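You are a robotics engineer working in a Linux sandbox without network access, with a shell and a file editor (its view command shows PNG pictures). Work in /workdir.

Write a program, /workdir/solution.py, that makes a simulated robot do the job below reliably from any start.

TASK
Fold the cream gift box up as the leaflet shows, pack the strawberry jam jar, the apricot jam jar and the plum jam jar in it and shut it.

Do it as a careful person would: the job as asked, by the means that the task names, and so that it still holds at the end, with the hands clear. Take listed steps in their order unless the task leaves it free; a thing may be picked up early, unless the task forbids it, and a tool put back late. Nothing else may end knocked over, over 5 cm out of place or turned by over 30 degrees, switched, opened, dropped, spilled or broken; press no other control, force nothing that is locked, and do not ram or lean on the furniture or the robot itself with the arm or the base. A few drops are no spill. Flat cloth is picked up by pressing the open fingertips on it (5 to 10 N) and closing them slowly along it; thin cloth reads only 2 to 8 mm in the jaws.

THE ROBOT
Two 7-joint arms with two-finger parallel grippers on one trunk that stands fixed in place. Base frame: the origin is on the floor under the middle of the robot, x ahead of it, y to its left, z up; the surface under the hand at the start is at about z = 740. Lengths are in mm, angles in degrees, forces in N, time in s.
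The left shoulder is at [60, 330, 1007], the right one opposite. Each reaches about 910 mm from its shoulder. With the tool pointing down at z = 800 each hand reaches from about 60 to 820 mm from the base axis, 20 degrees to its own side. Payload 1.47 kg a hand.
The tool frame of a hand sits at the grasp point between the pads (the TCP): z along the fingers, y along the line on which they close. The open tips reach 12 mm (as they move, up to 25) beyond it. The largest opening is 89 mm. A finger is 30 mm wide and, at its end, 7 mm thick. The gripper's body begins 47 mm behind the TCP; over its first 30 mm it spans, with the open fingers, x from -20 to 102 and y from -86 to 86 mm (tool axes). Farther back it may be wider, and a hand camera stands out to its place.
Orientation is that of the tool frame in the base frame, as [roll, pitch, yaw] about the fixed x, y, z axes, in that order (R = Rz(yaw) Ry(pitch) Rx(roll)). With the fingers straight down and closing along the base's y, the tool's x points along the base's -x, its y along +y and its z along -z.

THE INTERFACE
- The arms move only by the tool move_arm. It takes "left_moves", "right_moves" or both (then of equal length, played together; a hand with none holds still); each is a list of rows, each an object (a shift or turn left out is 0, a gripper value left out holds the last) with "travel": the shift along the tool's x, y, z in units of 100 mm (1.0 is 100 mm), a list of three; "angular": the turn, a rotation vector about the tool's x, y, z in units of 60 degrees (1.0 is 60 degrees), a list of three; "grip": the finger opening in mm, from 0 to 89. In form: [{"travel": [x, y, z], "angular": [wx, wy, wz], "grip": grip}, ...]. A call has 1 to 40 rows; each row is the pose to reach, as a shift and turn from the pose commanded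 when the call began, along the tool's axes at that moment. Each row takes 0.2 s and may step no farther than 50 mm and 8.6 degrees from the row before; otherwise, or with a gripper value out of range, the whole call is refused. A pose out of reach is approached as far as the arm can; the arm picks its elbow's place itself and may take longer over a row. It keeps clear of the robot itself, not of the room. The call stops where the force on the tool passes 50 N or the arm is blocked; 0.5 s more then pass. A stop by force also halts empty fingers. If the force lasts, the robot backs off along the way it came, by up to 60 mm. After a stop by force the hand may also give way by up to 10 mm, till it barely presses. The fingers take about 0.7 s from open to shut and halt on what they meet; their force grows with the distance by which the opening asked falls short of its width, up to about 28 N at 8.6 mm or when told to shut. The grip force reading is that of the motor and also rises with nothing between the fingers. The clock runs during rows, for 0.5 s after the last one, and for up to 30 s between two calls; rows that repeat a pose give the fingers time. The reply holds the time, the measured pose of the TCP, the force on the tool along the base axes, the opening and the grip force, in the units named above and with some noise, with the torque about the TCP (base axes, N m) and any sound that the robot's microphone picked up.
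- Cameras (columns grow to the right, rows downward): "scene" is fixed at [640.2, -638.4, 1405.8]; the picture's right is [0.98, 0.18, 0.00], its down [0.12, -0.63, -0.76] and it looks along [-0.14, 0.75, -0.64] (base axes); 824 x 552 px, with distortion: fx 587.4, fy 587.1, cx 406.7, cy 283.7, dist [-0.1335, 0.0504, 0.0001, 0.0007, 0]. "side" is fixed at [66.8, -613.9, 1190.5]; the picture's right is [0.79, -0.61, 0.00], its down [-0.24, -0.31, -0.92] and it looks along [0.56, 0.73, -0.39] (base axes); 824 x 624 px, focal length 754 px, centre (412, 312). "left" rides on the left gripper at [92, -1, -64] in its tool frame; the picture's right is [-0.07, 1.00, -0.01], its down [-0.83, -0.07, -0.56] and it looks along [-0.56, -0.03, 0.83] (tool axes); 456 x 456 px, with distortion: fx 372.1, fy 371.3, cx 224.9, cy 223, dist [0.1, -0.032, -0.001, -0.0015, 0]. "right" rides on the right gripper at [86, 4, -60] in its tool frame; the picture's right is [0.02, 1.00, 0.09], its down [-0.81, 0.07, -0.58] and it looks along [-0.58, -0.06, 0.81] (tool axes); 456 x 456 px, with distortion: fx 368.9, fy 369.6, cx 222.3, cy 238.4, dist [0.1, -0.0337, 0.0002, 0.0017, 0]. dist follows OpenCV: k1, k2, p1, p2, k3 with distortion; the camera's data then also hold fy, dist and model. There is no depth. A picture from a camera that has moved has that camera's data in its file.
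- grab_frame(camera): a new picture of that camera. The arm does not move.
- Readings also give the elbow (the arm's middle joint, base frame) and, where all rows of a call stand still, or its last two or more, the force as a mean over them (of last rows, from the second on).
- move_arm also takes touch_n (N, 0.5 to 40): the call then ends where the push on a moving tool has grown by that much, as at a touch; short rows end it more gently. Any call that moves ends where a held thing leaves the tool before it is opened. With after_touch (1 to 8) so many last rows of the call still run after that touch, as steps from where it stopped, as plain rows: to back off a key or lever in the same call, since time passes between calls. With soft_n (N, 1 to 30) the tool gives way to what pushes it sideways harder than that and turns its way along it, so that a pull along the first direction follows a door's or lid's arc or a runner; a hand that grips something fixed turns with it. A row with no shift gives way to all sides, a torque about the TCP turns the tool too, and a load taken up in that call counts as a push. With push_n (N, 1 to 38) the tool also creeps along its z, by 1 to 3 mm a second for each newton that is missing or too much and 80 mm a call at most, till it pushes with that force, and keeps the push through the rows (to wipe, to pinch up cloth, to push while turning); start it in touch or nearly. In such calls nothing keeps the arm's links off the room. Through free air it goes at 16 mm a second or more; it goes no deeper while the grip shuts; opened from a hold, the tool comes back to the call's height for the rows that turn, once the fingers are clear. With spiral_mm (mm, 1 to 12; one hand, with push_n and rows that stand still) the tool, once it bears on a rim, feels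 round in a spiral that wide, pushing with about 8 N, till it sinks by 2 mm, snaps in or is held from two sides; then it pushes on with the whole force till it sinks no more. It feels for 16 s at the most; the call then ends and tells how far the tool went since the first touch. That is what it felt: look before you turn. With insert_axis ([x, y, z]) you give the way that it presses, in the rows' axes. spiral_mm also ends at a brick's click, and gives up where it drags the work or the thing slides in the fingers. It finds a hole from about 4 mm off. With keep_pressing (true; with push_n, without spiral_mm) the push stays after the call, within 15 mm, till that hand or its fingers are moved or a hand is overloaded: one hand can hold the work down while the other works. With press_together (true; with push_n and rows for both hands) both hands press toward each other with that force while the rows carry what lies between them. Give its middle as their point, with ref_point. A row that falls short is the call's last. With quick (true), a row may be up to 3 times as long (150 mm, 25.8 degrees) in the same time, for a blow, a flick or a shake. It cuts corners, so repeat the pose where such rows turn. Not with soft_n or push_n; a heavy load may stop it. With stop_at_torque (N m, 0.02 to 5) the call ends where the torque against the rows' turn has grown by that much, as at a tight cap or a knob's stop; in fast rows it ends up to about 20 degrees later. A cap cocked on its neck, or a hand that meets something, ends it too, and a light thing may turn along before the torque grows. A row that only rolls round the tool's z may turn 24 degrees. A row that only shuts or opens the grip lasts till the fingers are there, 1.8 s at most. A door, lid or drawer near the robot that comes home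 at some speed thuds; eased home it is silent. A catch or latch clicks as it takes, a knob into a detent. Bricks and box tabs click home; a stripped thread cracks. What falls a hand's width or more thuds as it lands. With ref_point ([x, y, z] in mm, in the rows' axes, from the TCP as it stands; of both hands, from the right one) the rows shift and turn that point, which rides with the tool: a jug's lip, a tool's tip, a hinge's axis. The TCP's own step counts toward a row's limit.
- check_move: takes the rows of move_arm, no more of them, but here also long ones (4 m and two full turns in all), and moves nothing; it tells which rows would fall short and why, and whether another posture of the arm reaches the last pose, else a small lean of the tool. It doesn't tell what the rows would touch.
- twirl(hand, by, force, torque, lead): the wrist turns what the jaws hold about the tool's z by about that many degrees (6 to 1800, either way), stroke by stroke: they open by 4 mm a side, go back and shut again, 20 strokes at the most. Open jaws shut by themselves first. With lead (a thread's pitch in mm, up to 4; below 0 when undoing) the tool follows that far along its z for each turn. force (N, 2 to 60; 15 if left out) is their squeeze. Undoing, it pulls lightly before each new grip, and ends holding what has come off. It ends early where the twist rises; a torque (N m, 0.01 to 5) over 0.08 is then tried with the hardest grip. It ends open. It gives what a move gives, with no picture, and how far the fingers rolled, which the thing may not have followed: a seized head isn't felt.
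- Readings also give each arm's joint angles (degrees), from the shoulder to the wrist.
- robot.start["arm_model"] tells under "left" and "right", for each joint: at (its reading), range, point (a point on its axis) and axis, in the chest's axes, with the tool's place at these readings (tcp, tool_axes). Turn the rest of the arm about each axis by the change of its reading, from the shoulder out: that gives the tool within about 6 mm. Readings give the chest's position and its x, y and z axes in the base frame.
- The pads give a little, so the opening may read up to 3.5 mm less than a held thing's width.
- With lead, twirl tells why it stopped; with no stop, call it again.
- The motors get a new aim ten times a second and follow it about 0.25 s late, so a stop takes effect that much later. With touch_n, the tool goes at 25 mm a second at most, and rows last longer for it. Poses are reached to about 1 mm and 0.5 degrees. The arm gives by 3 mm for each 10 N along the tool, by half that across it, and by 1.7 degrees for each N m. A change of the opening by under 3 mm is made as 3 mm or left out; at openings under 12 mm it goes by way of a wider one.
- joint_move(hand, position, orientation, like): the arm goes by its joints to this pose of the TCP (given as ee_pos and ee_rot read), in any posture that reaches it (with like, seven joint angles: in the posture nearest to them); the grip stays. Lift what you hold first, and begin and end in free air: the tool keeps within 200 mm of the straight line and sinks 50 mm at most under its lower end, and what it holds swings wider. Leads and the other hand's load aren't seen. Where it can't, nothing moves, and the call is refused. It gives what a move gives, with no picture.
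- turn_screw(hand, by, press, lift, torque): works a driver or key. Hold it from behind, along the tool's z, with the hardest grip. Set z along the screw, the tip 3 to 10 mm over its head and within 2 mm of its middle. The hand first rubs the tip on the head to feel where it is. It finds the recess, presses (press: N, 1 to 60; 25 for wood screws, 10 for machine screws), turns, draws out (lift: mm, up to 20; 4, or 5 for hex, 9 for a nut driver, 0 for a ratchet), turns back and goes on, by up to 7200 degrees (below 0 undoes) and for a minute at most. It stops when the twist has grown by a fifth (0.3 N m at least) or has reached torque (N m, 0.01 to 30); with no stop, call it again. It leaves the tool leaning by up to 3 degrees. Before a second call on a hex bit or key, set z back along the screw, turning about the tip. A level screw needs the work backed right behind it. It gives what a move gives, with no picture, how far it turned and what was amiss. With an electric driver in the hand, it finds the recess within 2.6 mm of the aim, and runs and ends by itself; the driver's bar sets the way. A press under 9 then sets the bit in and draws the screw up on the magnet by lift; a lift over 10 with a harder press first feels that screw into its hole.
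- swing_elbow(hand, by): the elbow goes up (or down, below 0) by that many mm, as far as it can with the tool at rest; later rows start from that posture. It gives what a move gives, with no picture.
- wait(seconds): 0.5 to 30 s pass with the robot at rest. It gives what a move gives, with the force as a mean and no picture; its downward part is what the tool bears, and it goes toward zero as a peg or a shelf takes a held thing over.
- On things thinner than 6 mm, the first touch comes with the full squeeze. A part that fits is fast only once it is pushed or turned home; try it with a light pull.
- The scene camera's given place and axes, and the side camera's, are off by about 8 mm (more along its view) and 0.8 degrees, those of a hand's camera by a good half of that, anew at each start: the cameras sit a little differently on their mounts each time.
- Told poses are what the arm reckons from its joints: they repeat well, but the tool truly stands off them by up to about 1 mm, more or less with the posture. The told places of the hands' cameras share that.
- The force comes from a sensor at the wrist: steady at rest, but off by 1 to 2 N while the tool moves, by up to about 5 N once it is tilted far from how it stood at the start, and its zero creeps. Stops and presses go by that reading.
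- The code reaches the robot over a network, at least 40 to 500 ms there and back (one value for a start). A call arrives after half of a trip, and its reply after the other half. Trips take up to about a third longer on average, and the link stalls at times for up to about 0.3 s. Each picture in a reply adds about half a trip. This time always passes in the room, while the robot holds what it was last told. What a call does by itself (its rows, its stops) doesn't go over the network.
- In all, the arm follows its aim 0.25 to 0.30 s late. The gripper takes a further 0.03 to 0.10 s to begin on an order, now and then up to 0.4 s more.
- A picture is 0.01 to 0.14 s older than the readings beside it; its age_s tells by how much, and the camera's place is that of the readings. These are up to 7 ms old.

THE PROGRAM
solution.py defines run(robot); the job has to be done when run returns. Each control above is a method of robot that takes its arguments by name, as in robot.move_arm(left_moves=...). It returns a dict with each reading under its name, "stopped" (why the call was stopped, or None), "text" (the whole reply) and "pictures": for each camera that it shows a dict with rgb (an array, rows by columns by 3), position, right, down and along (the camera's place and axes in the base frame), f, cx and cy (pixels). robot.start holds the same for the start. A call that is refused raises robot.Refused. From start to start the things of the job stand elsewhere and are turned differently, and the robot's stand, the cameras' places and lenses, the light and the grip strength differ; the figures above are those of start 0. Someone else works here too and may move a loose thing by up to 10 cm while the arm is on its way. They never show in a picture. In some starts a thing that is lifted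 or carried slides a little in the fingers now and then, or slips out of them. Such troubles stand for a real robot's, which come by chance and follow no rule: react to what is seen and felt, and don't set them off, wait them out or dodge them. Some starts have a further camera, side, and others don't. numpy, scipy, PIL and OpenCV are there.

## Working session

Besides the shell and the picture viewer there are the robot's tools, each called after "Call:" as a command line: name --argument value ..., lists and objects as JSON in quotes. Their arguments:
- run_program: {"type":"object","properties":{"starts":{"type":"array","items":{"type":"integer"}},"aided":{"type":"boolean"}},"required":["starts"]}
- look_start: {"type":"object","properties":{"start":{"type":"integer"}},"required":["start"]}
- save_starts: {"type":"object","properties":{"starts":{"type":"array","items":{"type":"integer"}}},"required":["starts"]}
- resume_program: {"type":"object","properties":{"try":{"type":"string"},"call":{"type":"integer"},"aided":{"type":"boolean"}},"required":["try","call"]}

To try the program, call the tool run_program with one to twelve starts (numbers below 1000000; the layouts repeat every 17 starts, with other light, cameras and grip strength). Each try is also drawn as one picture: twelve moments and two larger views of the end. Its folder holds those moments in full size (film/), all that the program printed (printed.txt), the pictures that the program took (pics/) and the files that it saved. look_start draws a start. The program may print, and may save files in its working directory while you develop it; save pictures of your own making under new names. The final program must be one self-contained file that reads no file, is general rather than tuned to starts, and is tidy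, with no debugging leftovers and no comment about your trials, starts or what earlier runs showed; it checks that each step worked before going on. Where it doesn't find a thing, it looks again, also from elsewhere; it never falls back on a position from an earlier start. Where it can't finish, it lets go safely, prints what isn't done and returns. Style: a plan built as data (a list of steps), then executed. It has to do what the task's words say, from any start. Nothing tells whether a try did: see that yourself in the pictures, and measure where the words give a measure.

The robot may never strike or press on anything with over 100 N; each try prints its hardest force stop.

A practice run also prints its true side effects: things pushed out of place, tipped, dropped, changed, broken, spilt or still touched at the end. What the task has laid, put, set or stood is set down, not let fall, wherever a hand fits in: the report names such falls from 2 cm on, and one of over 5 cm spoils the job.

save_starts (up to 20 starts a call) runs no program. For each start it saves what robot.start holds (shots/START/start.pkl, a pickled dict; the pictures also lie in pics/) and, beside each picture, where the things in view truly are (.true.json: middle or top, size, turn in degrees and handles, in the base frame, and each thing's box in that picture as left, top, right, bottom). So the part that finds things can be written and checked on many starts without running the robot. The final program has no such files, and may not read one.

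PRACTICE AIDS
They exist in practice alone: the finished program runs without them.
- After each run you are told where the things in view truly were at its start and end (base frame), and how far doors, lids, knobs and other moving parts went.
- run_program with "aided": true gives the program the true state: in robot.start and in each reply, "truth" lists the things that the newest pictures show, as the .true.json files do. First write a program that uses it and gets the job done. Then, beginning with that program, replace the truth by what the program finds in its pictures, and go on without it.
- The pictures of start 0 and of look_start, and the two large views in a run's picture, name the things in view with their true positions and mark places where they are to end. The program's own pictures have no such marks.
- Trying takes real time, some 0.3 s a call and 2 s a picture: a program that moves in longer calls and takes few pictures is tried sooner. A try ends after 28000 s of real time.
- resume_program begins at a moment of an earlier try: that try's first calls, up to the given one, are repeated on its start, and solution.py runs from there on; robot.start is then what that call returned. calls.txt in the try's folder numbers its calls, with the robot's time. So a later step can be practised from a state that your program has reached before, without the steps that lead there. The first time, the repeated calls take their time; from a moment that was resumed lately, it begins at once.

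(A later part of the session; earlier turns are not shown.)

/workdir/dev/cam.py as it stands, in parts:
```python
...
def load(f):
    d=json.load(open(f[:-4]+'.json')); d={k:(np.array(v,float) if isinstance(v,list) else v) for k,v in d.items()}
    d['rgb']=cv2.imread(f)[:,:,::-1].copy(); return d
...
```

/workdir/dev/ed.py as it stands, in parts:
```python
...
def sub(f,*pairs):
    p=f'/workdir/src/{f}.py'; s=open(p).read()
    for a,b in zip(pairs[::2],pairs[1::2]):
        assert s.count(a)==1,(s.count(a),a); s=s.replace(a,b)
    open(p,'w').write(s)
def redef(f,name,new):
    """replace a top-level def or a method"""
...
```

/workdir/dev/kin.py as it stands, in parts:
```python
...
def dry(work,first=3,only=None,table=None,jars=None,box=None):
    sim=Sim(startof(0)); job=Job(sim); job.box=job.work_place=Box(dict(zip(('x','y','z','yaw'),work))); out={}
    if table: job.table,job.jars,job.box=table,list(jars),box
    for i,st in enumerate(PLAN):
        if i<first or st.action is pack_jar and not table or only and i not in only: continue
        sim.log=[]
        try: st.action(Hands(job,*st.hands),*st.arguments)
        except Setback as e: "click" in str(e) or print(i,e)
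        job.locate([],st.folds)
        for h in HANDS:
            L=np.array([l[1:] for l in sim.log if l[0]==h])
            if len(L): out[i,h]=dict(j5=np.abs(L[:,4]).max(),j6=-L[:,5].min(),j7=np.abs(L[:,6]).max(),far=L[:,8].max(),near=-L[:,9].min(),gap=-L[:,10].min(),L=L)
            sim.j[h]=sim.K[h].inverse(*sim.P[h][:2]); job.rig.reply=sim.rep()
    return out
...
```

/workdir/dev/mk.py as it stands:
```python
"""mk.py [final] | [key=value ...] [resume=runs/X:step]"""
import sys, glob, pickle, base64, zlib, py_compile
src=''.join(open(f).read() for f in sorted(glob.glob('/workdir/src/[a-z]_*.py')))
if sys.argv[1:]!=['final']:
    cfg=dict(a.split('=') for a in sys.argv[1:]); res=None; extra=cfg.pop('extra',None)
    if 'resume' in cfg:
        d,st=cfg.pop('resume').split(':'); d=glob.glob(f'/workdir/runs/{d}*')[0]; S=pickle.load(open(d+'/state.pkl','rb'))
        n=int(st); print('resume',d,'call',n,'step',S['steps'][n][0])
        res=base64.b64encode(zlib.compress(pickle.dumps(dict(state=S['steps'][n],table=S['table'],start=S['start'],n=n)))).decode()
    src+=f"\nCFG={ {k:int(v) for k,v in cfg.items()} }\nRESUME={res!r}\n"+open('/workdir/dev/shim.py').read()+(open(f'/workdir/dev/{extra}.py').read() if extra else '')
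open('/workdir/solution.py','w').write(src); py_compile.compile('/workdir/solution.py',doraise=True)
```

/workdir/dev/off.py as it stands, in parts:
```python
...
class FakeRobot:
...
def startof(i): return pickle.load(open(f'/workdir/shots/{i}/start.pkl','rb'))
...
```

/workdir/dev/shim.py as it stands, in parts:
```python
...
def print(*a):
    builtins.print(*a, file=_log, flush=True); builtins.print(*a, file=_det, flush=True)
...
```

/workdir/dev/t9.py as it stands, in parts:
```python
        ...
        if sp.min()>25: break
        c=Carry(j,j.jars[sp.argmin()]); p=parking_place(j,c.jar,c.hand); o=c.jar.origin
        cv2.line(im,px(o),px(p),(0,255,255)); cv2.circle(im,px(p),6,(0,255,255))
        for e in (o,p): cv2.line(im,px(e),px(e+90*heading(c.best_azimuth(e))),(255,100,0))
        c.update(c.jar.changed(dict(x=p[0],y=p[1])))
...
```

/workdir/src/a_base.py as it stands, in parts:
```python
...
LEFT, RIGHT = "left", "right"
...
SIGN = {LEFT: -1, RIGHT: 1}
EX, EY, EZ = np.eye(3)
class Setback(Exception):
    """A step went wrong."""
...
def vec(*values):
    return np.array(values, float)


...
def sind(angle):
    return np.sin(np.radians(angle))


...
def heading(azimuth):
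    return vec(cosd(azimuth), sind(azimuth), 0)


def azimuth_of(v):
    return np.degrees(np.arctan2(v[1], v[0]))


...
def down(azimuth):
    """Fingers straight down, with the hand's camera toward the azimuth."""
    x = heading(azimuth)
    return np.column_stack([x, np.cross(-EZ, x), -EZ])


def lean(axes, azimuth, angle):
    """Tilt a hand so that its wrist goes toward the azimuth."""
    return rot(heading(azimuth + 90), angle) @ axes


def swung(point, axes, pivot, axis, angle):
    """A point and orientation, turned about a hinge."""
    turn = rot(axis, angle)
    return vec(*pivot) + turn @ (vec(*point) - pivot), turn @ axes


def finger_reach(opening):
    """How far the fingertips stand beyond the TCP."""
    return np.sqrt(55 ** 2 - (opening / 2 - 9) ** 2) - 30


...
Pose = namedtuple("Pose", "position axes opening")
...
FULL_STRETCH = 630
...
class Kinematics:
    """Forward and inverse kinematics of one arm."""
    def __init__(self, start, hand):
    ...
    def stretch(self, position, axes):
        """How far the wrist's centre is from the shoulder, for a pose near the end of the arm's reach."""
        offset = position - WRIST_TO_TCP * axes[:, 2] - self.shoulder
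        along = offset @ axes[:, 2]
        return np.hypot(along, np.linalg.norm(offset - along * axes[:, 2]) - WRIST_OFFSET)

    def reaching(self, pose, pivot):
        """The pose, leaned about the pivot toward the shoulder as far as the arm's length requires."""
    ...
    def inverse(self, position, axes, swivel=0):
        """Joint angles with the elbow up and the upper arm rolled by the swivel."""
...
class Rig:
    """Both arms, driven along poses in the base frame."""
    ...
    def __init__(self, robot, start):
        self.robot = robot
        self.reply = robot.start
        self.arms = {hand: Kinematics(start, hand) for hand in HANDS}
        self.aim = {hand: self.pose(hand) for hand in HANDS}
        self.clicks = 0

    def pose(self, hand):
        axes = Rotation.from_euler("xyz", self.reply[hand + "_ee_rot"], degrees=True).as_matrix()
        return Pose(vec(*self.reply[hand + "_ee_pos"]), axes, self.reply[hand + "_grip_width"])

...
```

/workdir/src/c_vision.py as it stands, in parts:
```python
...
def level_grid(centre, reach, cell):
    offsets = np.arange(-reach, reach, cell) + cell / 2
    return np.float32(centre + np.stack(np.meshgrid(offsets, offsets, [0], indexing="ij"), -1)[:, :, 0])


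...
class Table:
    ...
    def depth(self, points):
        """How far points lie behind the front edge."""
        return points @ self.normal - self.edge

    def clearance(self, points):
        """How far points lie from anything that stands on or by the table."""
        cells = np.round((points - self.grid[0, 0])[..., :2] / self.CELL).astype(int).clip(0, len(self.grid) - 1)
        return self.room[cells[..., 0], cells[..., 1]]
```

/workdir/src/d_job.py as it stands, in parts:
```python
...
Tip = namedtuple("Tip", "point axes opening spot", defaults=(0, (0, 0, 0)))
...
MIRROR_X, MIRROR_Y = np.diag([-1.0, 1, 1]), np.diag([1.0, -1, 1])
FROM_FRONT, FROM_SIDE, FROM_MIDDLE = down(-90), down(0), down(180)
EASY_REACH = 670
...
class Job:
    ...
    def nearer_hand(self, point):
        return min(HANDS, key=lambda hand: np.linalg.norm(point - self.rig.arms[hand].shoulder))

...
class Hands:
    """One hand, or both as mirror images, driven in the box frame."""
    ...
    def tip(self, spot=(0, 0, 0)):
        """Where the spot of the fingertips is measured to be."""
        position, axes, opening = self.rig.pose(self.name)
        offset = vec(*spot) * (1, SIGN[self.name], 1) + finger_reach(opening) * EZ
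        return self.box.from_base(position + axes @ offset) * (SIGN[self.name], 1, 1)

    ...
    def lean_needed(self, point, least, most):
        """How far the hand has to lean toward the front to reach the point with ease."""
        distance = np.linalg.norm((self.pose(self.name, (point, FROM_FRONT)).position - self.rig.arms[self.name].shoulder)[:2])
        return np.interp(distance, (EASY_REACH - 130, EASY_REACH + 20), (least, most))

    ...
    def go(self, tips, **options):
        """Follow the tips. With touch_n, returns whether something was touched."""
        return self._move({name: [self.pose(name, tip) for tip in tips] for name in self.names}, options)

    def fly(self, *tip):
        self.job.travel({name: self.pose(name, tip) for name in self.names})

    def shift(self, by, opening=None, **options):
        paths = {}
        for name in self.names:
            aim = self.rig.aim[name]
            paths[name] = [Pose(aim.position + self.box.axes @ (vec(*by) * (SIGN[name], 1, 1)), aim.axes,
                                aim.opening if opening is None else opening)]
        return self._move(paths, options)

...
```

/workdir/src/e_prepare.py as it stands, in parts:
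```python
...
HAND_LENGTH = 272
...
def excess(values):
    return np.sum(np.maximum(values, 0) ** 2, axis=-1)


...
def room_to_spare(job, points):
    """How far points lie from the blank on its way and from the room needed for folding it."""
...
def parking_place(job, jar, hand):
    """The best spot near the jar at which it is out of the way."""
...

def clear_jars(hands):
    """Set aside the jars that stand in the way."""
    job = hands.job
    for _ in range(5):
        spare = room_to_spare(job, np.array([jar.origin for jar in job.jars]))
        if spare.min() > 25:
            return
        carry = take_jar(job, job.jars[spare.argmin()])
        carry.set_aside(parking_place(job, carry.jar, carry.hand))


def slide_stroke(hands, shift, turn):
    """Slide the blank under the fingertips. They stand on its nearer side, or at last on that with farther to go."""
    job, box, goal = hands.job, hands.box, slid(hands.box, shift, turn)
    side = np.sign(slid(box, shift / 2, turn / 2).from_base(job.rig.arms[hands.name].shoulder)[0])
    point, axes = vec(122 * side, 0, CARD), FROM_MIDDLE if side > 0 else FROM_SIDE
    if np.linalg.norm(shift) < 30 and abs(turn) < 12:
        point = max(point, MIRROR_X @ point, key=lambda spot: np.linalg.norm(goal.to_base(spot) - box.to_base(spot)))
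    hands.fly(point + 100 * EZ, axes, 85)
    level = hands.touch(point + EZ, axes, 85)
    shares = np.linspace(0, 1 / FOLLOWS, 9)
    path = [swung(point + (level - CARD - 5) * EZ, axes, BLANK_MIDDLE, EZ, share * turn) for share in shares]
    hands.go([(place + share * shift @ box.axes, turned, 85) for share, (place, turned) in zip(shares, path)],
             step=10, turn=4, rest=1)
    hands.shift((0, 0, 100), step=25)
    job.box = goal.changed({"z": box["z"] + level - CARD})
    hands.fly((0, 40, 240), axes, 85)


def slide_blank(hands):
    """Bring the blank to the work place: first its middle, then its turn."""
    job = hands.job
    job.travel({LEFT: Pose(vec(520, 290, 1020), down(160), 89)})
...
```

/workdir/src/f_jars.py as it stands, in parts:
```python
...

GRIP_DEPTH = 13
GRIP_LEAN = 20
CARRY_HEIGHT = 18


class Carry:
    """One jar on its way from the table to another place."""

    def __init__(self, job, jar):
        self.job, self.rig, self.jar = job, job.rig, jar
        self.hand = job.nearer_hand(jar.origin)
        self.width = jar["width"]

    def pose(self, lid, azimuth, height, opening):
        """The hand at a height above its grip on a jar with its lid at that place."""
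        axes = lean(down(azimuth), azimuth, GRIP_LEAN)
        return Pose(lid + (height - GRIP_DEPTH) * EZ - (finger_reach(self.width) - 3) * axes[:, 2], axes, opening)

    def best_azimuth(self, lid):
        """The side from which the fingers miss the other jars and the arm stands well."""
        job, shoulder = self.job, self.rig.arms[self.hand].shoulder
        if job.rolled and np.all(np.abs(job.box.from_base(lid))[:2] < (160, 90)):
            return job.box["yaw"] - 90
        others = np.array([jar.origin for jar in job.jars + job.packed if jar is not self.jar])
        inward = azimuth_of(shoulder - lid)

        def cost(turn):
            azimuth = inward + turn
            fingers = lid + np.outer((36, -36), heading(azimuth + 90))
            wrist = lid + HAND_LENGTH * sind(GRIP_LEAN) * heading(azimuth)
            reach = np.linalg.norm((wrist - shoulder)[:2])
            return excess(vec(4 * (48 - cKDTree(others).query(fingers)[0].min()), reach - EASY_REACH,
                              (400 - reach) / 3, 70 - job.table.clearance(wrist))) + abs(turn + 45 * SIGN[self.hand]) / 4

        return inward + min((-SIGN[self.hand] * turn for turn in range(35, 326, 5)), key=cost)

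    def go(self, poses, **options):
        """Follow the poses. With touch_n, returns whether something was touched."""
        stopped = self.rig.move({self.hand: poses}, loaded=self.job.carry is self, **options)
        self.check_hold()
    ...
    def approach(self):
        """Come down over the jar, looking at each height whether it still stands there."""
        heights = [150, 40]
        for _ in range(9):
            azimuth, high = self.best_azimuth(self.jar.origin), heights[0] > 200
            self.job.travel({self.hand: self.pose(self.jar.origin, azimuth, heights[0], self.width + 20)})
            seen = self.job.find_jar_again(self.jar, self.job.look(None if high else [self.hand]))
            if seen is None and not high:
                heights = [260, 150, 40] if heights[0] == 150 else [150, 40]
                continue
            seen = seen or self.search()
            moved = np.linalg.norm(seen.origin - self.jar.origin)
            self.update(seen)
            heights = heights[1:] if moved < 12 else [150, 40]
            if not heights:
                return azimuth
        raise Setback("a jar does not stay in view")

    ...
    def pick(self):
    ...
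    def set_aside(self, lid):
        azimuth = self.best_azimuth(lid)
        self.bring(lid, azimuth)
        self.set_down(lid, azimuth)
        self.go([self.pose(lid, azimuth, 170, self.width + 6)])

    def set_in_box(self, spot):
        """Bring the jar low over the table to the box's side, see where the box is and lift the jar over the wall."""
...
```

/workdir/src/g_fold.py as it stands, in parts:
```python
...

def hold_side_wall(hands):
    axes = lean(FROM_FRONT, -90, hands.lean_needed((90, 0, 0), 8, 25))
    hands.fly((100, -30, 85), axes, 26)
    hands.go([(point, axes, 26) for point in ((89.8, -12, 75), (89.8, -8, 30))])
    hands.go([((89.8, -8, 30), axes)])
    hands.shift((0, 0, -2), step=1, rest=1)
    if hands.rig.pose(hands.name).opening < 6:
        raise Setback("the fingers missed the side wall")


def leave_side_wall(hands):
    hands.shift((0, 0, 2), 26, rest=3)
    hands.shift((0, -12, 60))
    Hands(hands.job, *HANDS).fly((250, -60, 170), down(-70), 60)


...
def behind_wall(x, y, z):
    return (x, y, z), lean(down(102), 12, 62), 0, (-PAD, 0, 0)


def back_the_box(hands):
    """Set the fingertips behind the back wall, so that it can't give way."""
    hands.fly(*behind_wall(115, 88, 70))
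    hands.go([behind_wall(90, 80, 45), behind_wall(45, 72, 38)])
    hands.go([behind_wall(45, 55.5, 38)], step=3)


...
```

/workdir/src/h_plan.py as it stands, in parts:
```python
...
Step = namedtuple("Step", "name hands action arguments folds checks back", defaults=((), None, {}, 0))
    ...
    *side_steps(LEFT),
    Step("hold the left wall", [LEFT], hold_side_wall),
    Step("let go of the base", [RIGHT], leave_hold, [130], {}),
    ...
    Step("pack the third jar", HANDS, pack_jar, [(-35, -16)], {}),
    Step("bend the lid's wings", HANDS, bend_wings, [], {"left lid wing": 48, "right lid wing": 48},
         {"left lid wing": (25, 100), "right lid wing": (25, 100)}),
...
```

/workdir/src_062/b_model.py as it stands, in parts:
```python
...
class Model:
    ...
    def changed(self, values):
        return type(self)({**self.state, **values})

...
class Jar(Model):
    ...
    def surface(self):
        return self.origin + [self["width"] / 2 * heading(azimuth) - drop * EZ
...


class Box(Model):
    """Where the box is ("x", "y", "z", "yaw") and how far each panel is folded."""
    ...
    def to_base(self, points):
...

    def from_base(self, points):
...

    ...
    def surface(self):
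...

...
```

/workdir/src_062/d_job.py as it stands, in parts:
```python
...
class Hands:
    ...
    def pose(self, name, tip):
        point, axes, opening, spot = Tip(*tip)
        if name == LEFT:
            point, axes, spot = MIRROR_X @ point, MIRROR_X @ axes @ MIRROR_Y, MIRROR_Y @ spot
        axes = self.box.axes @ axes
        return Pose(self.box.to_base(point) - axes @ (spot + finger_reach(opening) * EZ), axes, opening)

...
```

View /workdir/dev/v/sc.png

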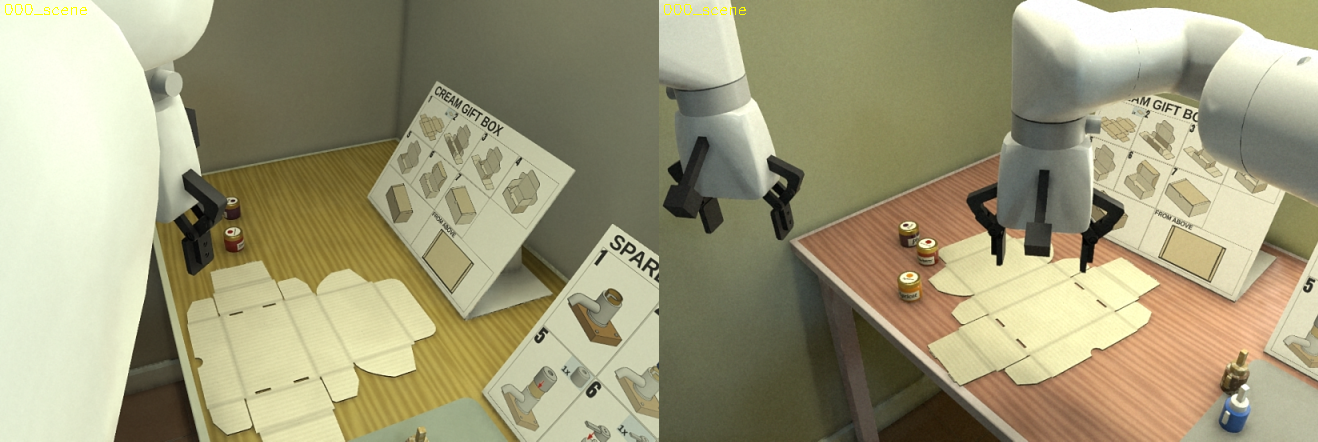

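```bash
cd /workdir && cp -r src src_064 && cat dev/ed.py && cd dev && python3 - <<'E'
from off import *
st=startof(0); K=Kinematics(st,LEFT)
for far,ln in ((0,20),(1,35),(1,45),(1,50)):
  for off in ((20,35,50,65) if not far else (0,20,40,60)):
    out=[]
    for h in (0,150):
      for d in range(600,950,2):
        lid=K.shoulder*(1,1,0)+d*heading(-12)+780*EZ; az=168+off
        axes=lean(down(az+180*far),az,ln); p=lid+(h-13)*EZ-(finger_reach(43)-3)*axes[:,2]
        if K.stretch(p,axes)>625: break
      out.append((d,K.inverse(p,axes).round()))
    print(far,ln,off,*out[0],out[1][0])
W=pickle.load(open('work.pkl','rb'))
class J: pass
Kinematics.reaching=lambda s,p,q:p
for i,w in W.items():
    j=J(); j.rig=Rig(FakeRobot(st),st); o=[]
    for turn in (0,10,20,30):
        j.box=Box(dict(zip(('x','y','z','yaw'),w+(0,0,0,turn)))); H=Hands(j,LEFT)
        o.append([round(K.stretch(*H.pose(LEFT,behind_wall(*p))[:2])) for p in ((115,88,70),(45,72,38),(45,55,38))])
    print(i,w.round(),*(o if i in (10,15) else o[:1]))
E
python3 kin.py
```

```text
import re
def sub(f,*pairs):
    p=f'/workdir/src/{f}.py'; s=open(p).read()
    for a,b in zip(pairs[::2],pairs[1::2]):
        assert s.count(a)==1,(s.count(a),a); s=s.replace(a,b)
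    open(p,'w').write(s)
def redef(f,name,new):
    """replace a top-level def or a method"""
    p=f'/workdir/src/{f}.py'; L=open(p).read().split('\n')
    ix=[i for i,l in enumerate(L) if re.match(rf'(    )?def {name}\(',l)]; assert len(ix)==1,(name,ix); i=ix[0]; ind=len(L[i])-len(L[i].lstrip()); j=i+1
    while j<len(L) and (not L[j].strip() or len(L[j])-len(L[j].lstrip())>ind): j+=1
    if new.strip():
        while not L[j-1].strip(): j-=1
    L[i:j]=new.strip('\n').split('\n') if new.strip() else []; open(p,'w').write('\n'.join(L))
0 20 20 784 [  14.   65.    0.   53.  -10.   44. -152.] 768
0 20 35 772 [  15.   64.    0.   53.  -17.   48. -132.] 756
0 20 50 756 [  16.   64.    0.   53.  -20.   53. -115.] 738
0 20 65 736 [ 18.  63.   0.  52. -22.  59. -99.] 716
1 35 0 838 [12. 69.  0. 54.  0. 22. -0.] 836
1 35 20 830 [ 14.  69.   0.  52. -27.  28.  42.] 826
1 35 40 804 [ 17.  67.   0.  52. -38.  41.  70.] 798
1 35 60 764 [ 21.  66.   0.  51. -40.  56.  90.] 754
1 45 0 860 [12. 73.  0. 54.  0.  9. -0.] 868
1 45 20 852 [ 13.  72.   0.  50. -46.  21.  59.] 856
1 45 40 822 [ 18.  70.   0.  50. -55.  39.  84.] 824
1 45 60 772 [ 23.  68.   0.  51. -53.  57. 100.] 770
1 50 0 866 [12. 75.  0. 54.  0.  1. -0.] 880
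1 50 20 860 [ 13.  74.   0.  48. -59.  19.  71.] 868
1 50 40 830 [ 19.  72.   0.  49. -63.  39.  91.] 834
1 50 60 776 [ 24.  70.   0.  50. -59.  58. 104.] 776
0 [452. -22. 740. -90.] [475, 469, 452]
1 [448.  18. 735. -90.] [472, 461, 444]
2 [488. -68. 738. -94.] [536, 531, 515]
3 [448.  -8. 747. -90.] [469, 461, 444]
4 [448.   2. 739. -90.] [471, 461, 445]
5 [418.  82. 743. -92.] [463, 440, 423]
6 [448.   8. 735. -90.] [472, 462, 445]
7 [438.  58. 743. -92.] [478, 458, 442]
8 [442.  32. 740. -90.] [468, 454, 438]
9 [448.  22. 742. -90.] [472, 459, 443]
10 [ 608. -142.  738. -106.] [740, 725, 709] [678, 675, 659] [614, 624, 609] [551, 575, 561]
11 [462. -48. 746. -90.] [485, 482, 465]
12 [438.  48. 739. -90.] [465, 449, 433]
13 [412.  52. 749. -92.] [452, 433, 416]
14 [508.   2. 737. -98.] [578, 560, 543]
15 [ 562. -242.  748. -102.] [698, 699, 683] [634, 648, 633] [571, 599, 586] [512, 554, 543]
16 [442.  28. 730. -90.] [469, 456, 440]
8 r raise_wall  j7:176@10,174@15,171@14
11 r crease_front_wall  j6:11@15 j7:174@15
17 l raise_side  j7:175@15
23 r bend_side  j7:176@15
25 r roll_side  j7:172@15
26 l leave_side_wall  j7:180@15,177@0,176@2,171@1
26 r leave_side_wall  j7:178@16,178@12,177@14,177@1,174@7+2
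30 l bend_wings  j7:173@15
30 r bend_wings  j7:173@12,172@14
35 l leave_back  far:656@10,647@15
```

```bash
cd /workdir && python3 - <<'E'
import sys; sys.path.insert(0,'/workdir/dev')
from ed import *
sub('f_jars','''GRIP_DEPTH = 13
GRIP_LEAN = 20
CARRY_HEIGHT = 18
''','''GRIP_DEPTH = 13
CARRY_HEIGHT = 18

Grip = namedtuple("Grip", "reach lean roll turns")
Grip.__doc__ = "A way to hold a jar: how far it reaches, and from which sides, counted round from the shoulder's."
PACKING_GRIP = Grip(745, 20, 0, range(25, 326, 5))
STRETCHED_GRIP = Grip(820, 37, 180, [*range(-60, -14, 5), *range(15, 61, 5)])
''','''    def __init__(self, job, jar):
        self.job, self.rig, self.jar = job, job.rig, jar
        self.hand = job.nearer_hand(jar.origin)
        self.width = jar["width"]
''','''    def __init__(self, job, jar):
        self.job, self.rig, self.jar = job, job.rig, jar
        self.hand = job.nearer_hand(jar.origin)
        self.arm, self.width, self.grip = job.rig.arms[self.hand], jar["width"], PACKING_GRIP

    def distance(self, points):
        return np.linalg.norm((points - self.arm.shoulder)[..., :2], axis=-1)

    def prepare_for(self, lid):
        if self.distance(lid) > self.grip.reach:
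            self.grip = STRETCHED_GRIP

    def free_spot(self, room, reach):
        """The best spot near the jar to stand it, by the room that it leaves there."""
        table, spots = self.job.table, level_grid(self.jar.origin, 400, 8).reshape(-1, 3)
        others = cKDTree([other.origin for other in self.job.jars + self.job.packed if other is not self.jar])
        distance = self.distance(spots)
        lacking = [45 - room(spots), 100 - table.clearance(spots), 50 - table.depth(spots), 85 - others.query(spots)[0],
                   distance - reach, (distance - PACKING_GRIP.reach + 25) / 4, 420 - distance]
        cost = excess(np.transpose(lacking)) + np.linalg.norm(spots - self.jar.origin, axis=1)
        return spots[cost.argmin()].astype(float)
''','''            azimuth, high = self.best_azimuth(self.jar.origin), heights[0] > 200
''','''            self.prepare_for(self.jar.origin)
            azimuth, high = self.best_azimuth(self.jar.origin), heights[0] > 200
''')
redef('f_jars','pose','''
    def pose(self, lid, azimuth, height, opening):
        """The hand at a height above its grip on a jar with its lid at that place."""
        point, axes = lid + (height - GRIP_DEPTH) * EZ, lean(down(azimuth + self.grip.roll), azimuth, self.grip.lean)
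        return self.arm.reaching(Pose(point - (finger_reach(self.width) - 3) * axes[:, 2], axes, opening), point)
''')
redef('f_jars','best_azimuth','''
    def best_azimuth(self, lid):
        """The side from which the fingers miss the other jars and the arm stands well."""
        job = self.job
        if job.rolled and self.grip is PACKING_GRIP and np.all(np.abs(job.box.from_base(lid))[:2] < (160, 90)):
            return job.box["yaw"] - 90
        others = cKDTree([jar.origin for jar in job.jars + job.packed if jar is not self.jar])

        def azimuth(turn):
            return azimuth_of(self.arm.shoulder - lid) - SIGN[self.hand] * turn

        def cost(turn):
            back = sind(self.grip.lean) * heading(azimuth(turn))
            fingers = [lid + side * heading(azimuth(turn) + 90) + up * back for side in (36, -36) for up in (0, 20)]
            wrist = lid + HAND_LENGTH * back
            lacking = vec(4 * (48 - others.query(fingers)[0].min()), self.distance(wrist) - EASY_REACH,
                          (400 - self.distance(wrist)) / 3, 70 - job.table.clearance(wrist))
            return excess(lacking) + abs(turn - 45) / 4

        return azimuth(min(self.grip.turns, key=cost))
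''')
redef('f_jars','take_jar','')
redef('f_jars','pack_jar','''
def clear_jars(hands):
    """Set aside the jars that stand in the way."""
    job = hands.job

    def room(points):
        return room_to_spare(job, points)

    for _ in range(5):
        spare = room(np.array([jar.origin for jar in job.jars]))
        if spare.min() > 25 and not job.carry:
            return
        carry = job.carry or Carry(job, job.jars[spare.argmin()])
        if not job.carry:
            carry.prepare_for(carry.free_spot(room, STRETCHED_GRIP.reach))
            carry.pick()
        carry.set_aside(carry.free_spot(room, carry.grip.reach))


def pack_jar(hands, spot):
    """Stand the nearest jar in the box. One that takes a stretch to reach is brought nearer first."""
    job = hands.job
    for _ in range(3):
        if not job.carry:
            Carry(job, min(job.jars, key=lambda jar: np.linalg.norm(jar.origin - job.box.origin))).pick()
        if job.carry.grip is PACKING_GRIP:
            job.carry.set_in_box(spot)
            return
        walls = cKDTree(job.box.surface()[:, :2])
        job.carry.set_aside(job.carry.free_spot(lambda points: walls.query(points[:, :2])[0] - 50, EASY_REACH + 10))
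    raise Setback("the jar stays out of reach")
''')
redef('e_prepare','parking_place','')
redef('e_prepare','clear_jars','')
redef('d_job','pose','''
    def exact_pose(self, name, tip, box):
        (point, axes, opening, spot) = Tip(*tip)
        if name == LEFT:
            point, axes, spot = MIRROR_X @ point, MIRROR_X @ axes @ MIRROR_Y, MIRROR_Y @ spot
        axes = box.axes @ axes
        return Pose(box.to_base(point) - axes @ (spot + finger_reach(opening) * EZ), axes, opening)

    def pose(self, name, tip, box=None):
        box = box or self.box
        return self.rig.arms[name].reaching(self.exact_pose(name, tip, box), box.to_base(vec(*tip[0]) * (SIGN[name], 1, 1)))

    def reaches(self, tip, box):
        return self.rig.arms[self.name].stretch(*self.exact_pose(self.name, tip, box)[:2]) < FULL_STRETCH
''')
sub('d_job','(point, axes, opening, spot) = Tip','point, axes, opening, spot = Tip')
redef('g_fold','hold_side_wall','''
def hold_side_wall(hands, height):
    grip = Tip((89.8, -8, height), lean(FROM_FRONT, -90, hands.lean_needed((90, 0, 0), 8, 25)))
    hands.fly((100, -30, 85), grip.axes, 26)
    hands.go([((89.8, -12, 75), grip.axes, 26), grip._replace(opening=26)])
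    hands.go([grip])
    hands.shift((0, 0, -2), step=1, rest=1)
    if hands.rig.pose(hands.name).opening < 6:
        raise Setback("the fingers missed the side wall")
    return grip
''')
sub('g_fold','down(-70), 60)','down(-85), 60)','''def back_the_box(hands):
''','''def turn_box(hands):
    """If the box's back is out of the hand's reach, take the box by its side wall and turn it."""
    def reached(turn):
        return hands.reaches(behind_wall(90, 85, 45), hands.box.changed({"yaw": hands.box["yaw"] - SIGN[hands.name] * turn}))

    if reached(0):
        return
    turn = next((turn for turn in range(0, 40, 2) if reached(turn)), 40) + 3
    point, axes, _, _ = hold_side_wall(hands, 40)
    hands.go([swung(point, axes, (0, 0, 0), -EZ, angle) for angle in np.linspace(0, turn, 10)], rest=1)
    hands.job.box = hands.box.changed({"yaw": hands.box["yaw"] - SIGN[hands.name] * turn})
    leave_side_wall(hands)


def back_the_box(hands):
''')
sub('h_plan','[LEFT], hold_side_wall),','[LEFT], hold_side_wall, [30]),','''    Step("bend the lid's wings"''','''    Step("turn the box into reach", [LEFT], turn_box, [], {}),
    Step("bend the lid's wings"''')
s=open('/workdir/dev/t9.py').read()
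s=s.replace("p=parking_place(j,c.jar,c.hand); o=c.jar.origin","o=c.jar.origin; rm=lambda q:room_to_spare(j,q); c.prepare_for(c.free_spot(rm,820)); c.prepare_for(o); p=c.free_spot(rm,c.grip.reach); print('  ',c.hand,c.grip.lean,c.distance(o).round(),c.distance(p).round(),rm(p[None]).round(),j.table.depth(p).round(),*[c.arm.inverse(*c.pose(e,c.best_azimuth(e),0,0)[:2])[4:].round() for e in (o,p)])")
open('/workdir/dev/t9.py','w').write(s)
E
cd dev && python3 t9.py 10 15 14 2 7 12
```

```text
   left 20 716.0 733.0 [45.] 57.0 [ -17.   32. -140.] [ -21.   45. -117.]
   right 37 771.0 811.0 [19.] 206.0 [-47.  40.  85.] [-39.  26.  59.]
   left 37 833.0 769.0 [121.] 54.0 [-26.  22.  37.] [-48.  39.  85.]
   right 37 811.0 823.0 [24.] 213.0 [-39.  26.  59.] [-28.  20.  39.]
   right 37 823.0 811.0 [19.] 206.0 [-28.  20.  39.] [-39.  26.  59.]
10 [ 607.5  -142.5   738.17 -106.  ] 4 [687. 632. 776. 787. 724. 542.] [755. 723. 596. 719. 361.] 26 1
   right 37 629.0 766.0 [45.] 51.0 [-67.  31. 108.] [-47.  39.  85.]
   right 37 726.0 820.0 [45.] 123.0 [-57.  26.  86.] [-28.  20.  39.]
   right 37 797.0 806.0 [36.] 215.0 [ 34.  16. -45.] [-41.  30.  65.]
15 [ 562.5  -242.5   747.83 -102.  ] 3 [706. 667. 747. 761. 716. 510.] [710. 715. 602. 660. 384.] 15 3
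   left 20 505.0 426.0 [43.] 84.0 [-43.  22. -94.] [-41.  30. -68.]
   left 20 715.0 724.0 [44.] 350.0 [ -23.   41. -115.] [ -22.   43. -116.]
   left 20 542.0 562.0 [46.] 220.0 [-39.  24. -98.] [ -36.   25. -100.]
14 [507.5    2.5  737.17 -98.  ] 3 [515. 462. 610. 621. 556. 381.] [713. 659. 527. 692. 291.] 5 10
   left 20 454.0 443.0 [47.] 50.0 [-46.  22. -85.] [-43.  27. -77.]
   left 20 582.0 533.0 [42.] 141.0 [ -34.   27. -103.] [-39.  24. -98.]
2 [487.5  -67.5  738.17 -94.  ] 2 [527. 489. 579. 593. 541. 342.] [678. 653. 529. 645. 297.] 2 12
   left 20 407.0 475.0 [48.] 216.0 [-37.  35. -61.] [-45.  21. -92.]
   left 20 462.0 555.0 [44.] 296.0 [-46.  20. -91.] [ -36.   25. -101.]
7 [437.5   57.5  742.83 -92.  ] 2 [418. 371. 508. 519. 457. 282.] [690. 629. 495. 676. 260.] 1 16
   left 20 480.0 460.0 [43.] 219.0 [-45.  21. -92.] [-47.  20. -90.]
12 [437.5   47.5  739.17 -90.  ] 1 [419. 377. 498. 511. 450. 269.] [689. 637. 505. 670. 269.] 5 58
```

View /workdir/dev/v/out.png

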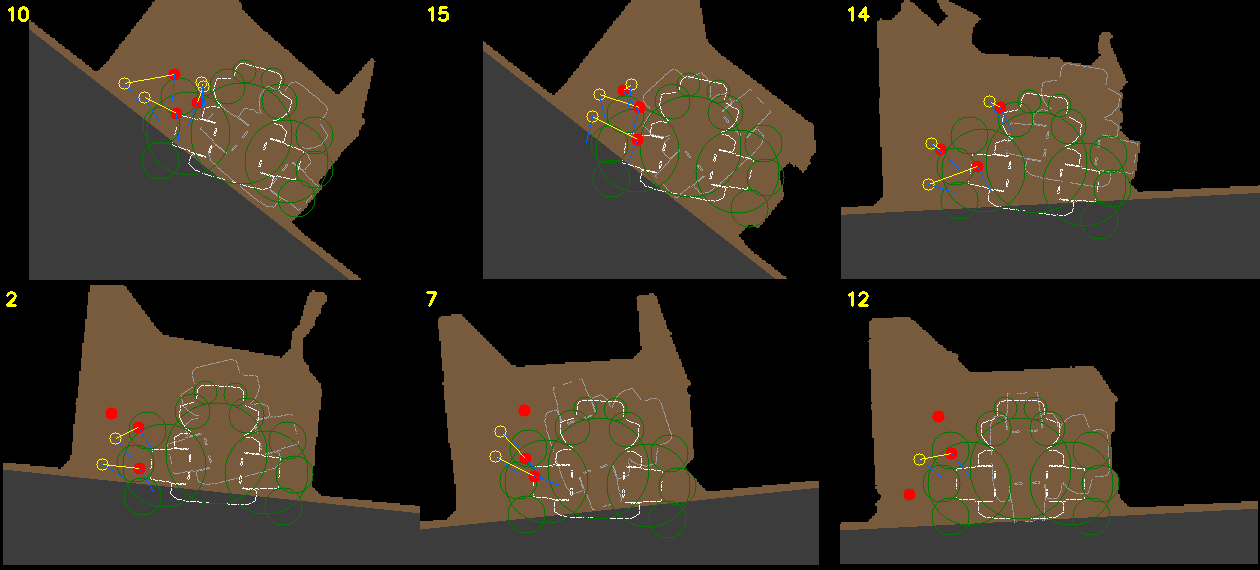

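```bash
cd /workdir && python3 - <<'E'
import sys; sys.path.insert(0,'/workdir/dev')
from ed import *
sub('f_jars','''        self.hand = job.nearer_hand(jar.origin)
''','''        self.hand = RIGHT if job.work_place.from_base(jar.origin)[0] > 0 else LEFT
        if np.linalg.norm((jar.origin - job.rig.arms[self.hand].shoulder)[:2]) > STRETCHED_GRIP.reach:
            self.hand = job.nearer_hand(jar.origin)
''')
E
cd dev && python3 t9.py 10 15; cd ..; python3 dev/mk.py; python3 dev/names.py | grep -v "unused local" | head -30
```

```text
   left 20 716.0 733.0 [45.] 57.0 [ -17.   32. -140.] [ -21.   45. -117.]
   left 37 777.0 766.0 [122.] 50.0 [-48.  35.  80.] [-48.  39.  86.]
   left 37 833.0 810.0 [44.] 132.0 [-26.  22.  37.] [-39.  26.  59.]
10 [ 607.5  -142.5   738.17 -106.  ] 3 [687. 632. 776. 787. 724. 542.] [755. 723. 596. 719. 361.] 26 1
   left 20 703.0 699.0 [45.] 51.0 [ -23.   41. -115.] [ -23.   40. -115.]
   left 37 796.0 782.0 [56.] 125.0 [-44.  33.  72.] [-46.  36.  78.]
   right 37 797.0 806.0 [36.] 215.0 [-43.  34.  71.] [-41.  30.  65.]
15 [ 562.5  -242.5   747.83 -102.  ] 3 [706. 667. 747. 761. 716. 510.] [710. 715. 602. 660. 384.] 15 3
unused set()
unused methods []
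long lines [937, 1765]
```

View /workdir/dev/v/out.png

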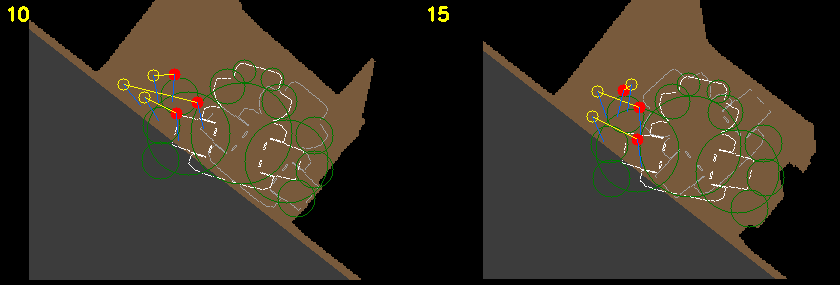

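```bash
cd /workdir && python3 - <<'E'
import sys; sys.path.insert(0,'/workdir/dev')
from ed import *
sub('f_jars','''shoulder)[:2]) > STRETCHED_GRIP.reach:''','''shoulder)[:2]) > STRETCHED_GRIP.reach + 35:''')
E
cd dev && python3 t9.py 15; cd ..; python3 dev/mk.py
```

```text
   left 20 703.0 699.0 [45.] 51.0 [ -23.   41. -115.] [ -23.   40. -115.]
   left 37 796.0 782.0 [56.] 125.0 [-44.  33.  72.] [-46.  36.  78.]
   left 37 820.0 725.0 [94.] 56.0 [-33.  24.  48.] [-58.  22.  83.]
15 [ 562.5  -242.5   747.83 -102.  ] 3 [706. 667. 747. 761. 716. 510.] [710. 715. 602. 660. 384.] 15 3
```

Call:
run_program --starts '[10,15]' --aided true

```text
start 10: the program ran to its end; ended at 630 s after 395 calls; force stops 3, the hardest at 54 N; side effects: none; picture: runs/065_start10/film.png
truly, at the start (base frame, mm): cream gift box middle [574.0, -215.0, 740.0], turned -130.0 degrees; strawberry jam jar middle [760.0, -7.0, 757.0], turned 33.0 degrees; cream gift box inside top [577.0, -217.0, 741.0], turned -130.0 degrees; apricot jam jar middle [723.0, 61.0, 757.0], turned -89.0 degrees; plum jam jar middle [851.0, 70.0, 757.0], turned -149.0 degrees; cream gift box right front ear middle [436.0, -249.0, 740.0], turned to -0.0 degrees (shut 90.0, open 0.0); cream gift box right outer wall middle [496.0, -309.0, 740.0], turned to 0.1 degrees (shut 90.0, open 0.0); cream gift box right wall top middle [475.0, -334.0, 740.0], turned to 0.0 degrees (shut 90.0, open 0.0); cream gift box right inner wall middle [455.0, -358.0, 740.0], turned to 0.0 degrees (shut 90.0, open 0.0); cream gift box front wall middle [508.0, -160.0, 740.0], turned to 0.0 degrees (shut 90.0, open 0.0); cream gift box left front ear middle [582.0, -72.0, 740.0], turned to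 0.0 degrees (shut 90.0, open 0.0); mixer handle middle [320.0, -456.0, 754.0], turned -40.0 degrees; cream gift box right back ear middle [565.0, -357.0, 740.0], turned to -0.0 degrees (shut 90.0, open 0.0); thrust ring middle [400.0, -460.0, 743.0], turned -145.0 degrees; cream gift box back wall middle [640.0, -269.0, 740.0], turned to -0.0 degrees (shut 90.0, open 0.0); cartridge middle [497.0, -499.0, 777.0], turned -140.0 degrees
truly, at the end (base frame, mm): cream gift box middle [632.0, -142.0, 740.0], turned -107.0 degrees; strawberry jam jar middle [813.0, 235.0, 757.0], turned 57.0 degrees; cream gift box inside top [636.0, -143.0, 741.0], turned -107.0 degrees; apricot jam jar middle [775.0, 171.0, 757.0], turned -59.0 degrees; plum jam jar middle [847.0, 144.0, 757.0], turned -134.0 degrees; cream gift box right lid wing middle [671.0, -261.0, 853.0], turned to 0.0 degrees (shut 90.0, open 0.0); cream gift box lid middle [701.0, -163.0, 852.0], turned to -1.1 degrees (shut 90.0, open 0.0); cream gift box left inner wall middle [662.0, -44.0, 801.0], turned to 66.3 degrees (shut 90.0, open 0.0); cream gift box front wall middle [576.0, -125.0, 768.0], turned to 86.1 degrees (shut 90.0, open 0.0); cream gift box right front ear middle [530.0, -226.0, 766.0], turned to -38.1 degrees (shut 90.0, open 0.0); cream gift box back wall middle [690.0, -159.0, 769.0], turned to 82.8 degrees (shut 90.0, open 0.0); cream gift box left lid wing middle [731.0, -64.0, 853.0], turned to 0.0 degrees (shut 90.0, open 0.0); cream gift box right outer wall middle [597.0, -259.0, 740.0], turned to 0.2 degrees (shut 90.0, open 0.0); cream gift box right back ear middle [673.0, -268.0, 765.0], turned to -39.8 degrees (shut 90.0, open 0.0); cream gift box left wall top middle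 [669.0, -18.0, 789.0], turned to 43.9 degrees (shut 90.0, open 0.0); cream gift box left front ear middle [627.0, -43.0, 769.0], turned to 83.5 degrees (shut 90.0, open 0.0)
truly, parts that move: cream gift box right front ear turns from 90 (shut) to 0 (open) degrees: -0 at the start, -74.1 to 44.9 on the way, -38.1 at the end; cream gift box right outer wall turns from 90 (shut) to 0 (open) degrees: 0.1 at the start, -0 to 0.3 on the way, 0.2 at the end; cream gift box right wall top turns from 90 (shut) to 0 (open) degrees: 0 at the start, 0 to 1.2 on the way, 1.1 at the end; cream gift box right inner wall turns from 90 (shut) to 0 (open) degrees: 0 at the start, 0 to 1.3 on the way, 1.2 at the end; cream gift box front wall turns from 90 (shut) to 0 (open) degrees: 0 at the start, 0 to 161.5 on the way, 86.1 at the end; cream gift box left front ear turns from 90 (shut) to 0 (open) degrees: 0 at the start, -74.1 to 161.9 on the way, 83.5 at the end; cream gift box right back ear turns from 90 (shut) to 0 (open) degrees: -0 at the start, -78.8 to 45.3 on the way, -39.8 at the end; cream gift box back wall turns from 90 (shut) to 0 (open) degrees: -0 at the start, -0 to 162.9 on the way, 82.8 at the end

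start 15: the program ran to its end; ended at 575 s after 366 calls; force stops 0; side effects: jam box left inner is still touched; picture: runs/065_start15/film.png
truly, at the start (base frame, mm): cream gift box middle [621.0, -327.0, 749.0], turned -48.0 degrees; strawberry jam jar middle [742.0, -80.0, 768.0], turned -108.0 degrees; cream gift box inside top [624.0, -324.0, 751.0], turned -48.0 degrees; apricot jam jar middle [635.0, -74.0, 768.0], turned -92.0 degrees; plum jam jar middle [798.0, -28.0, 768.0], turned -14.0 degrees; cream gift box left front ear middle [481.0, -299.0, 749.0], turned to -0.0 degrees (shut 90.0, open 0.0); cream gift box left wall top middle [516.0, -212.0, 749.0], turned to 0.0 degrees (shut 90.0, open 0.0); cream gift box left outer wall middle [538.0, -236.0, 749.0], turned to -0.0 degrees (shut 90.0, open 0.0); cream gift box left inner wall middle [495.0, -189.0, 749.0], turned to 0.0 degrees (shut 90.0, open 0.0); cream gift box front wall middle [558.0, -384.0, 749.0], turned to 0.0 degrees (shut 90.0, open 0.0); mixer handle middle [287.0, -464.0, 766.0], turned -42.0 degrees; cream gift box left back ear middle [606.0, -185.0, 749.0], turned to 0.0 degrees (shut 90.0, open 0.0); new cartridge middle [419.0, -592.0, 787.0], turned -144.0 degrees; cream gift box right front ear middle [636.0, -469.0, 749.0], turned to -0.0 degrees (shut 90.0, open 0.0); cream gift box back wall middle [684.0, -269.0, 749.0], turned to -0.0 degrees (shut 90.0, open 0.0); cartridge middle [488.0, -605.0, 787.0], turned -138.0 degrees
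truly, at the end (base frame, mm): cream gift box middle [554.0, -265.0, 749.0], turned -99.0 degrees; strawberry jam jar middle [795.0, 60.0, 768.0], turned -91.0 degrees; cream gift box inside top [558.0, -266.0, 751.0], turned -99.0 degrees; apricot jam jar middle [711.0, 64.0, 768.0], turned -78.0 degrees; plum jam jar middle [798.0, -28.0, 768.0], turned -14.0 degrees; cream gift box left inner wall middle [570.0, -165.0, 811.0], turned to 65.6 degrees (shut 90.0, open 0.0); cream gift box left wall top middle [574.0, -138.0, 798.0], turned to 43.1 degrees (shut 90.0, open 0.0); cream gift box left front ear middle [531.0, -168.0, 782.0], turned to 83.6 degrees (shut 90.0, open 0.0); cream gift box left outer wall middle [571.0, -155.0, 772.0], turned to 51.5 degrees (shut 90.0, open 0.0); cream gift box left back ear middle [605.0, -178.0, 780.0], turned to 80.0 degrees (shut 90.0, open 0.0); cream gift box left lid wing middle [643.0, -175.0, 862.0], turned to 0.0 degrees (shut 90.0, open 0.0); cream gift box right lid wing middle [610.0, -379.0, 862.0], turned to 0.0 degrees (shut 90.0, open 0.0); cream gift box lid middle [626.0, -277.0, 861.0], turned to 0.2 degrees (shut 90.0, open 0.0); cream gift box back wall middle [614.0, -275.0, 778.0], turned to 81.4 degrees (shut 90.0, open 0.0); cream gift box front wall middle [492.0, -255.0, 777.0], turned to 77.8 degrees (shut 90.0, open 0.0); cream gift box right front ear middle [464.0, -364.0, 774.0], turned to -27.2 degrees (shut 90.0, open 0.0)
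truly, parts that move: cream gift box left front ear turns from 90 (shut) to 0 (open) degrees: -0 at the start, -74.1 to 161.5 on the way, 83.6 at the end; cream gift box left wall top turns from 90 (shut) to 0 (open) degrees: 0 at the start, -0.3 to 74.4 on the way, 43.1 at the end; cream gift box left outer wall turns from 90 (shut) to 0 (open) degrees: -0 at the start, -0.1 to 90.6 on the way, 51.5 at the end; cream gift box left inner wall turns from 90 (shut) to 0 (open) degrees: 0 at the start, 0 to 111.1 on the way, 65.6 at the end; cream gift box front wall turns from 90 (shut) to 0 (open) degrees: 0 at the start, 0 to 161.5 on the way, 77.8 at the end; cream gift box left back ear turns from 90 (shut) to 0 (open) degrees: 0 at the start, -78.8 to 154.9 on the way, 80 at the end; cream gift box right front ear turns from 90 (shut) to 0 (open) degrees: -0 at the start, -74.1 to 46.3 on the way, -27.2 at the end; cream gift box back wall turns from 90 (shut) to 0 (open) degrees: -0 at the start, -0 to 163.1 on the way, 81.4 at the end
```

```bash
cd /workdir && python3 dev/sm.py 065; cat dev/d.sh
```

```text
== 065_start10
18 [312] t=464 roll the left inner wall in
 SETBACK the tabs did not click home
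18 [331] t=510 roll the left inner wall in
 loc 422 0.75 err[-0.1 0.1 -0.1 -0.1] low=90 lwt=89(44) liw=91(66)
19 [346] t=547 hold the left wall
 joints [45.7, 39.1, -10.7, 96.7, -6.1, 19.2, -149.7] [223.9, 176.0, 1201.9] [2.1, 33.4, 12.3, 107.9, -11.1, 38.3, 123.4]
 !! 349  in row 1 (left hand): the arm was blocked
 SETBACK stopped in row 1 (left hand): the arm was blocked
19 [358] t=565 hold the left wall
 !! 362  in row 1 (left hand):  52 N ; the commanded pose is now the mea
 SETBACK stopped in row 1 (left hand):  52 N 
19 [372] t=588 hold the left wall
 !! 376  in row 1 (left hand):  54 N ; the commanded pose is now the mea
 SETBACK stopped in row 1 (left hand):  54 N 
19 [386] t=611 hold the left wall
 !! 391  in row 1 (left hand):  52 N ; the commanded pose is now the mea
 SETBACK stopped in row 1 (left hand):  52 N 
Not done: hold the left wall; let go of the base; fold the right front ear in; fold the right back ear in; bend the right side up; raise the right sid
END
  elbow 0
== 065_start15
0 [0] t=0 find the blank and the jars
 err[-2. -1.2 0.4 -0. ] work [ 557.5 -267.5 748.2 -98. ] jars [742. -82.] [634. -76.] [796. -30.]
10 [213] t=304 fold the back wall upright
 loc 640 0.66 err[-0.8 -0.7 0.4 0. ] fw=37(26) bw=98(98)
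11 [234] t=340 fold the front wall upright
 loc 373 0.69 err[-2.6 -0.5 0.4 0.9] fw=101(94) rfe=-48(-38)
14 [265] t=394 fold the left front ear in
 loc 484 0.67 err[-1. 0. 0.4 -0.1] fw=91(82) lfe=89(84) rfe=-43(-38)
18 [308] t=470 roll the left inner wall in
 SETBACK the tabs did not click home
18 [327] t=515 roll the left inner wall in
 !! 330 left hand OOR row 12 (row 12: joint 7 at its end (1 is at the shoulder); short by 3.0 mm and 6.0 degrees)
 !! 331 left hand OOR row 1 (row 1: joint 7 at its end (1 is at the shoulder); short by 2.0 mm and 5.0 degrees)
 !! 332 left hand OOR row 5 (row 5: joint 7 at its end (1 is at the shoulder); short by 4.0 mm and 2.0 degrees)
 !! 334 left hand OOR row 2 (row 2: joint 7 at its end (1 is at the shoulder); short by 6.0 mm and 0.0 degrees)
18 [341] t=538 roll the left inner wall in
 !! 343 left hand OOR row 12 (row 12: joint 7 at its end (1 is at the shoulder); short by 2.0 mm and 4.0 degrees)
 !! 344 left hand OOR row 1 (row 1: joint 7 at its end (1 is at the shoulder); short by 3.0 mm and 6.0 degrees)
 !! 345 left hand OOR row 5 (row 5: joint 7 at its end (1 is at the shoulder); short by 3.0 mm and 2.0 degrees)
 !! 347 left hand OOR row 2 (row 2: joint 7 at its end (1 is at the shoulder); short by 6.0 mm and 0.0 degrees)
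18 [354] t=557 roll the left inner wall in
 !! 356 left hand OOR row 12 (row 12: joint 7 at its end (1 is at the shoulder); short by 2.0 mm and 4.0 degrees)
 !! 357 left hand OOR row 1 (row 1: joint 7 at its end (1 is at the shoulder); short by 2.0 mm and 6.0 degrees)
 !! 358 left hand OOR row 4 (row 4: joint 7 at its end (1 is at the shoulder); short by 3.0 mm and 2.0 degrees)
 !! 360 left hand OOR row 2 (row 2: joint 7 at its end (1 is at the shoulder); short by 6.0 mm and 0.0 degrees)
Not done: roll the left inner wall in; hold the left wall; let go of the base; fold the right front ear in; fold the right back ear in; bend the right
END
  elbow 0
# d.sh run from to
cd /workdir; awk -v a=$2 -v b=$3 '{ if (match($0,/^ \[[0-9]+\]/)) n=substr($0,3,RLENGTH-3)+0; if (n>=a && n<=b) print }' runs/$1/detail.txt | sed 's/\.[0-9]\b//g; s/\. / /g; s/\.\]/]/g; s/  */ /g; s/\[ /[/g' | cut -c1-${4:-170}
```

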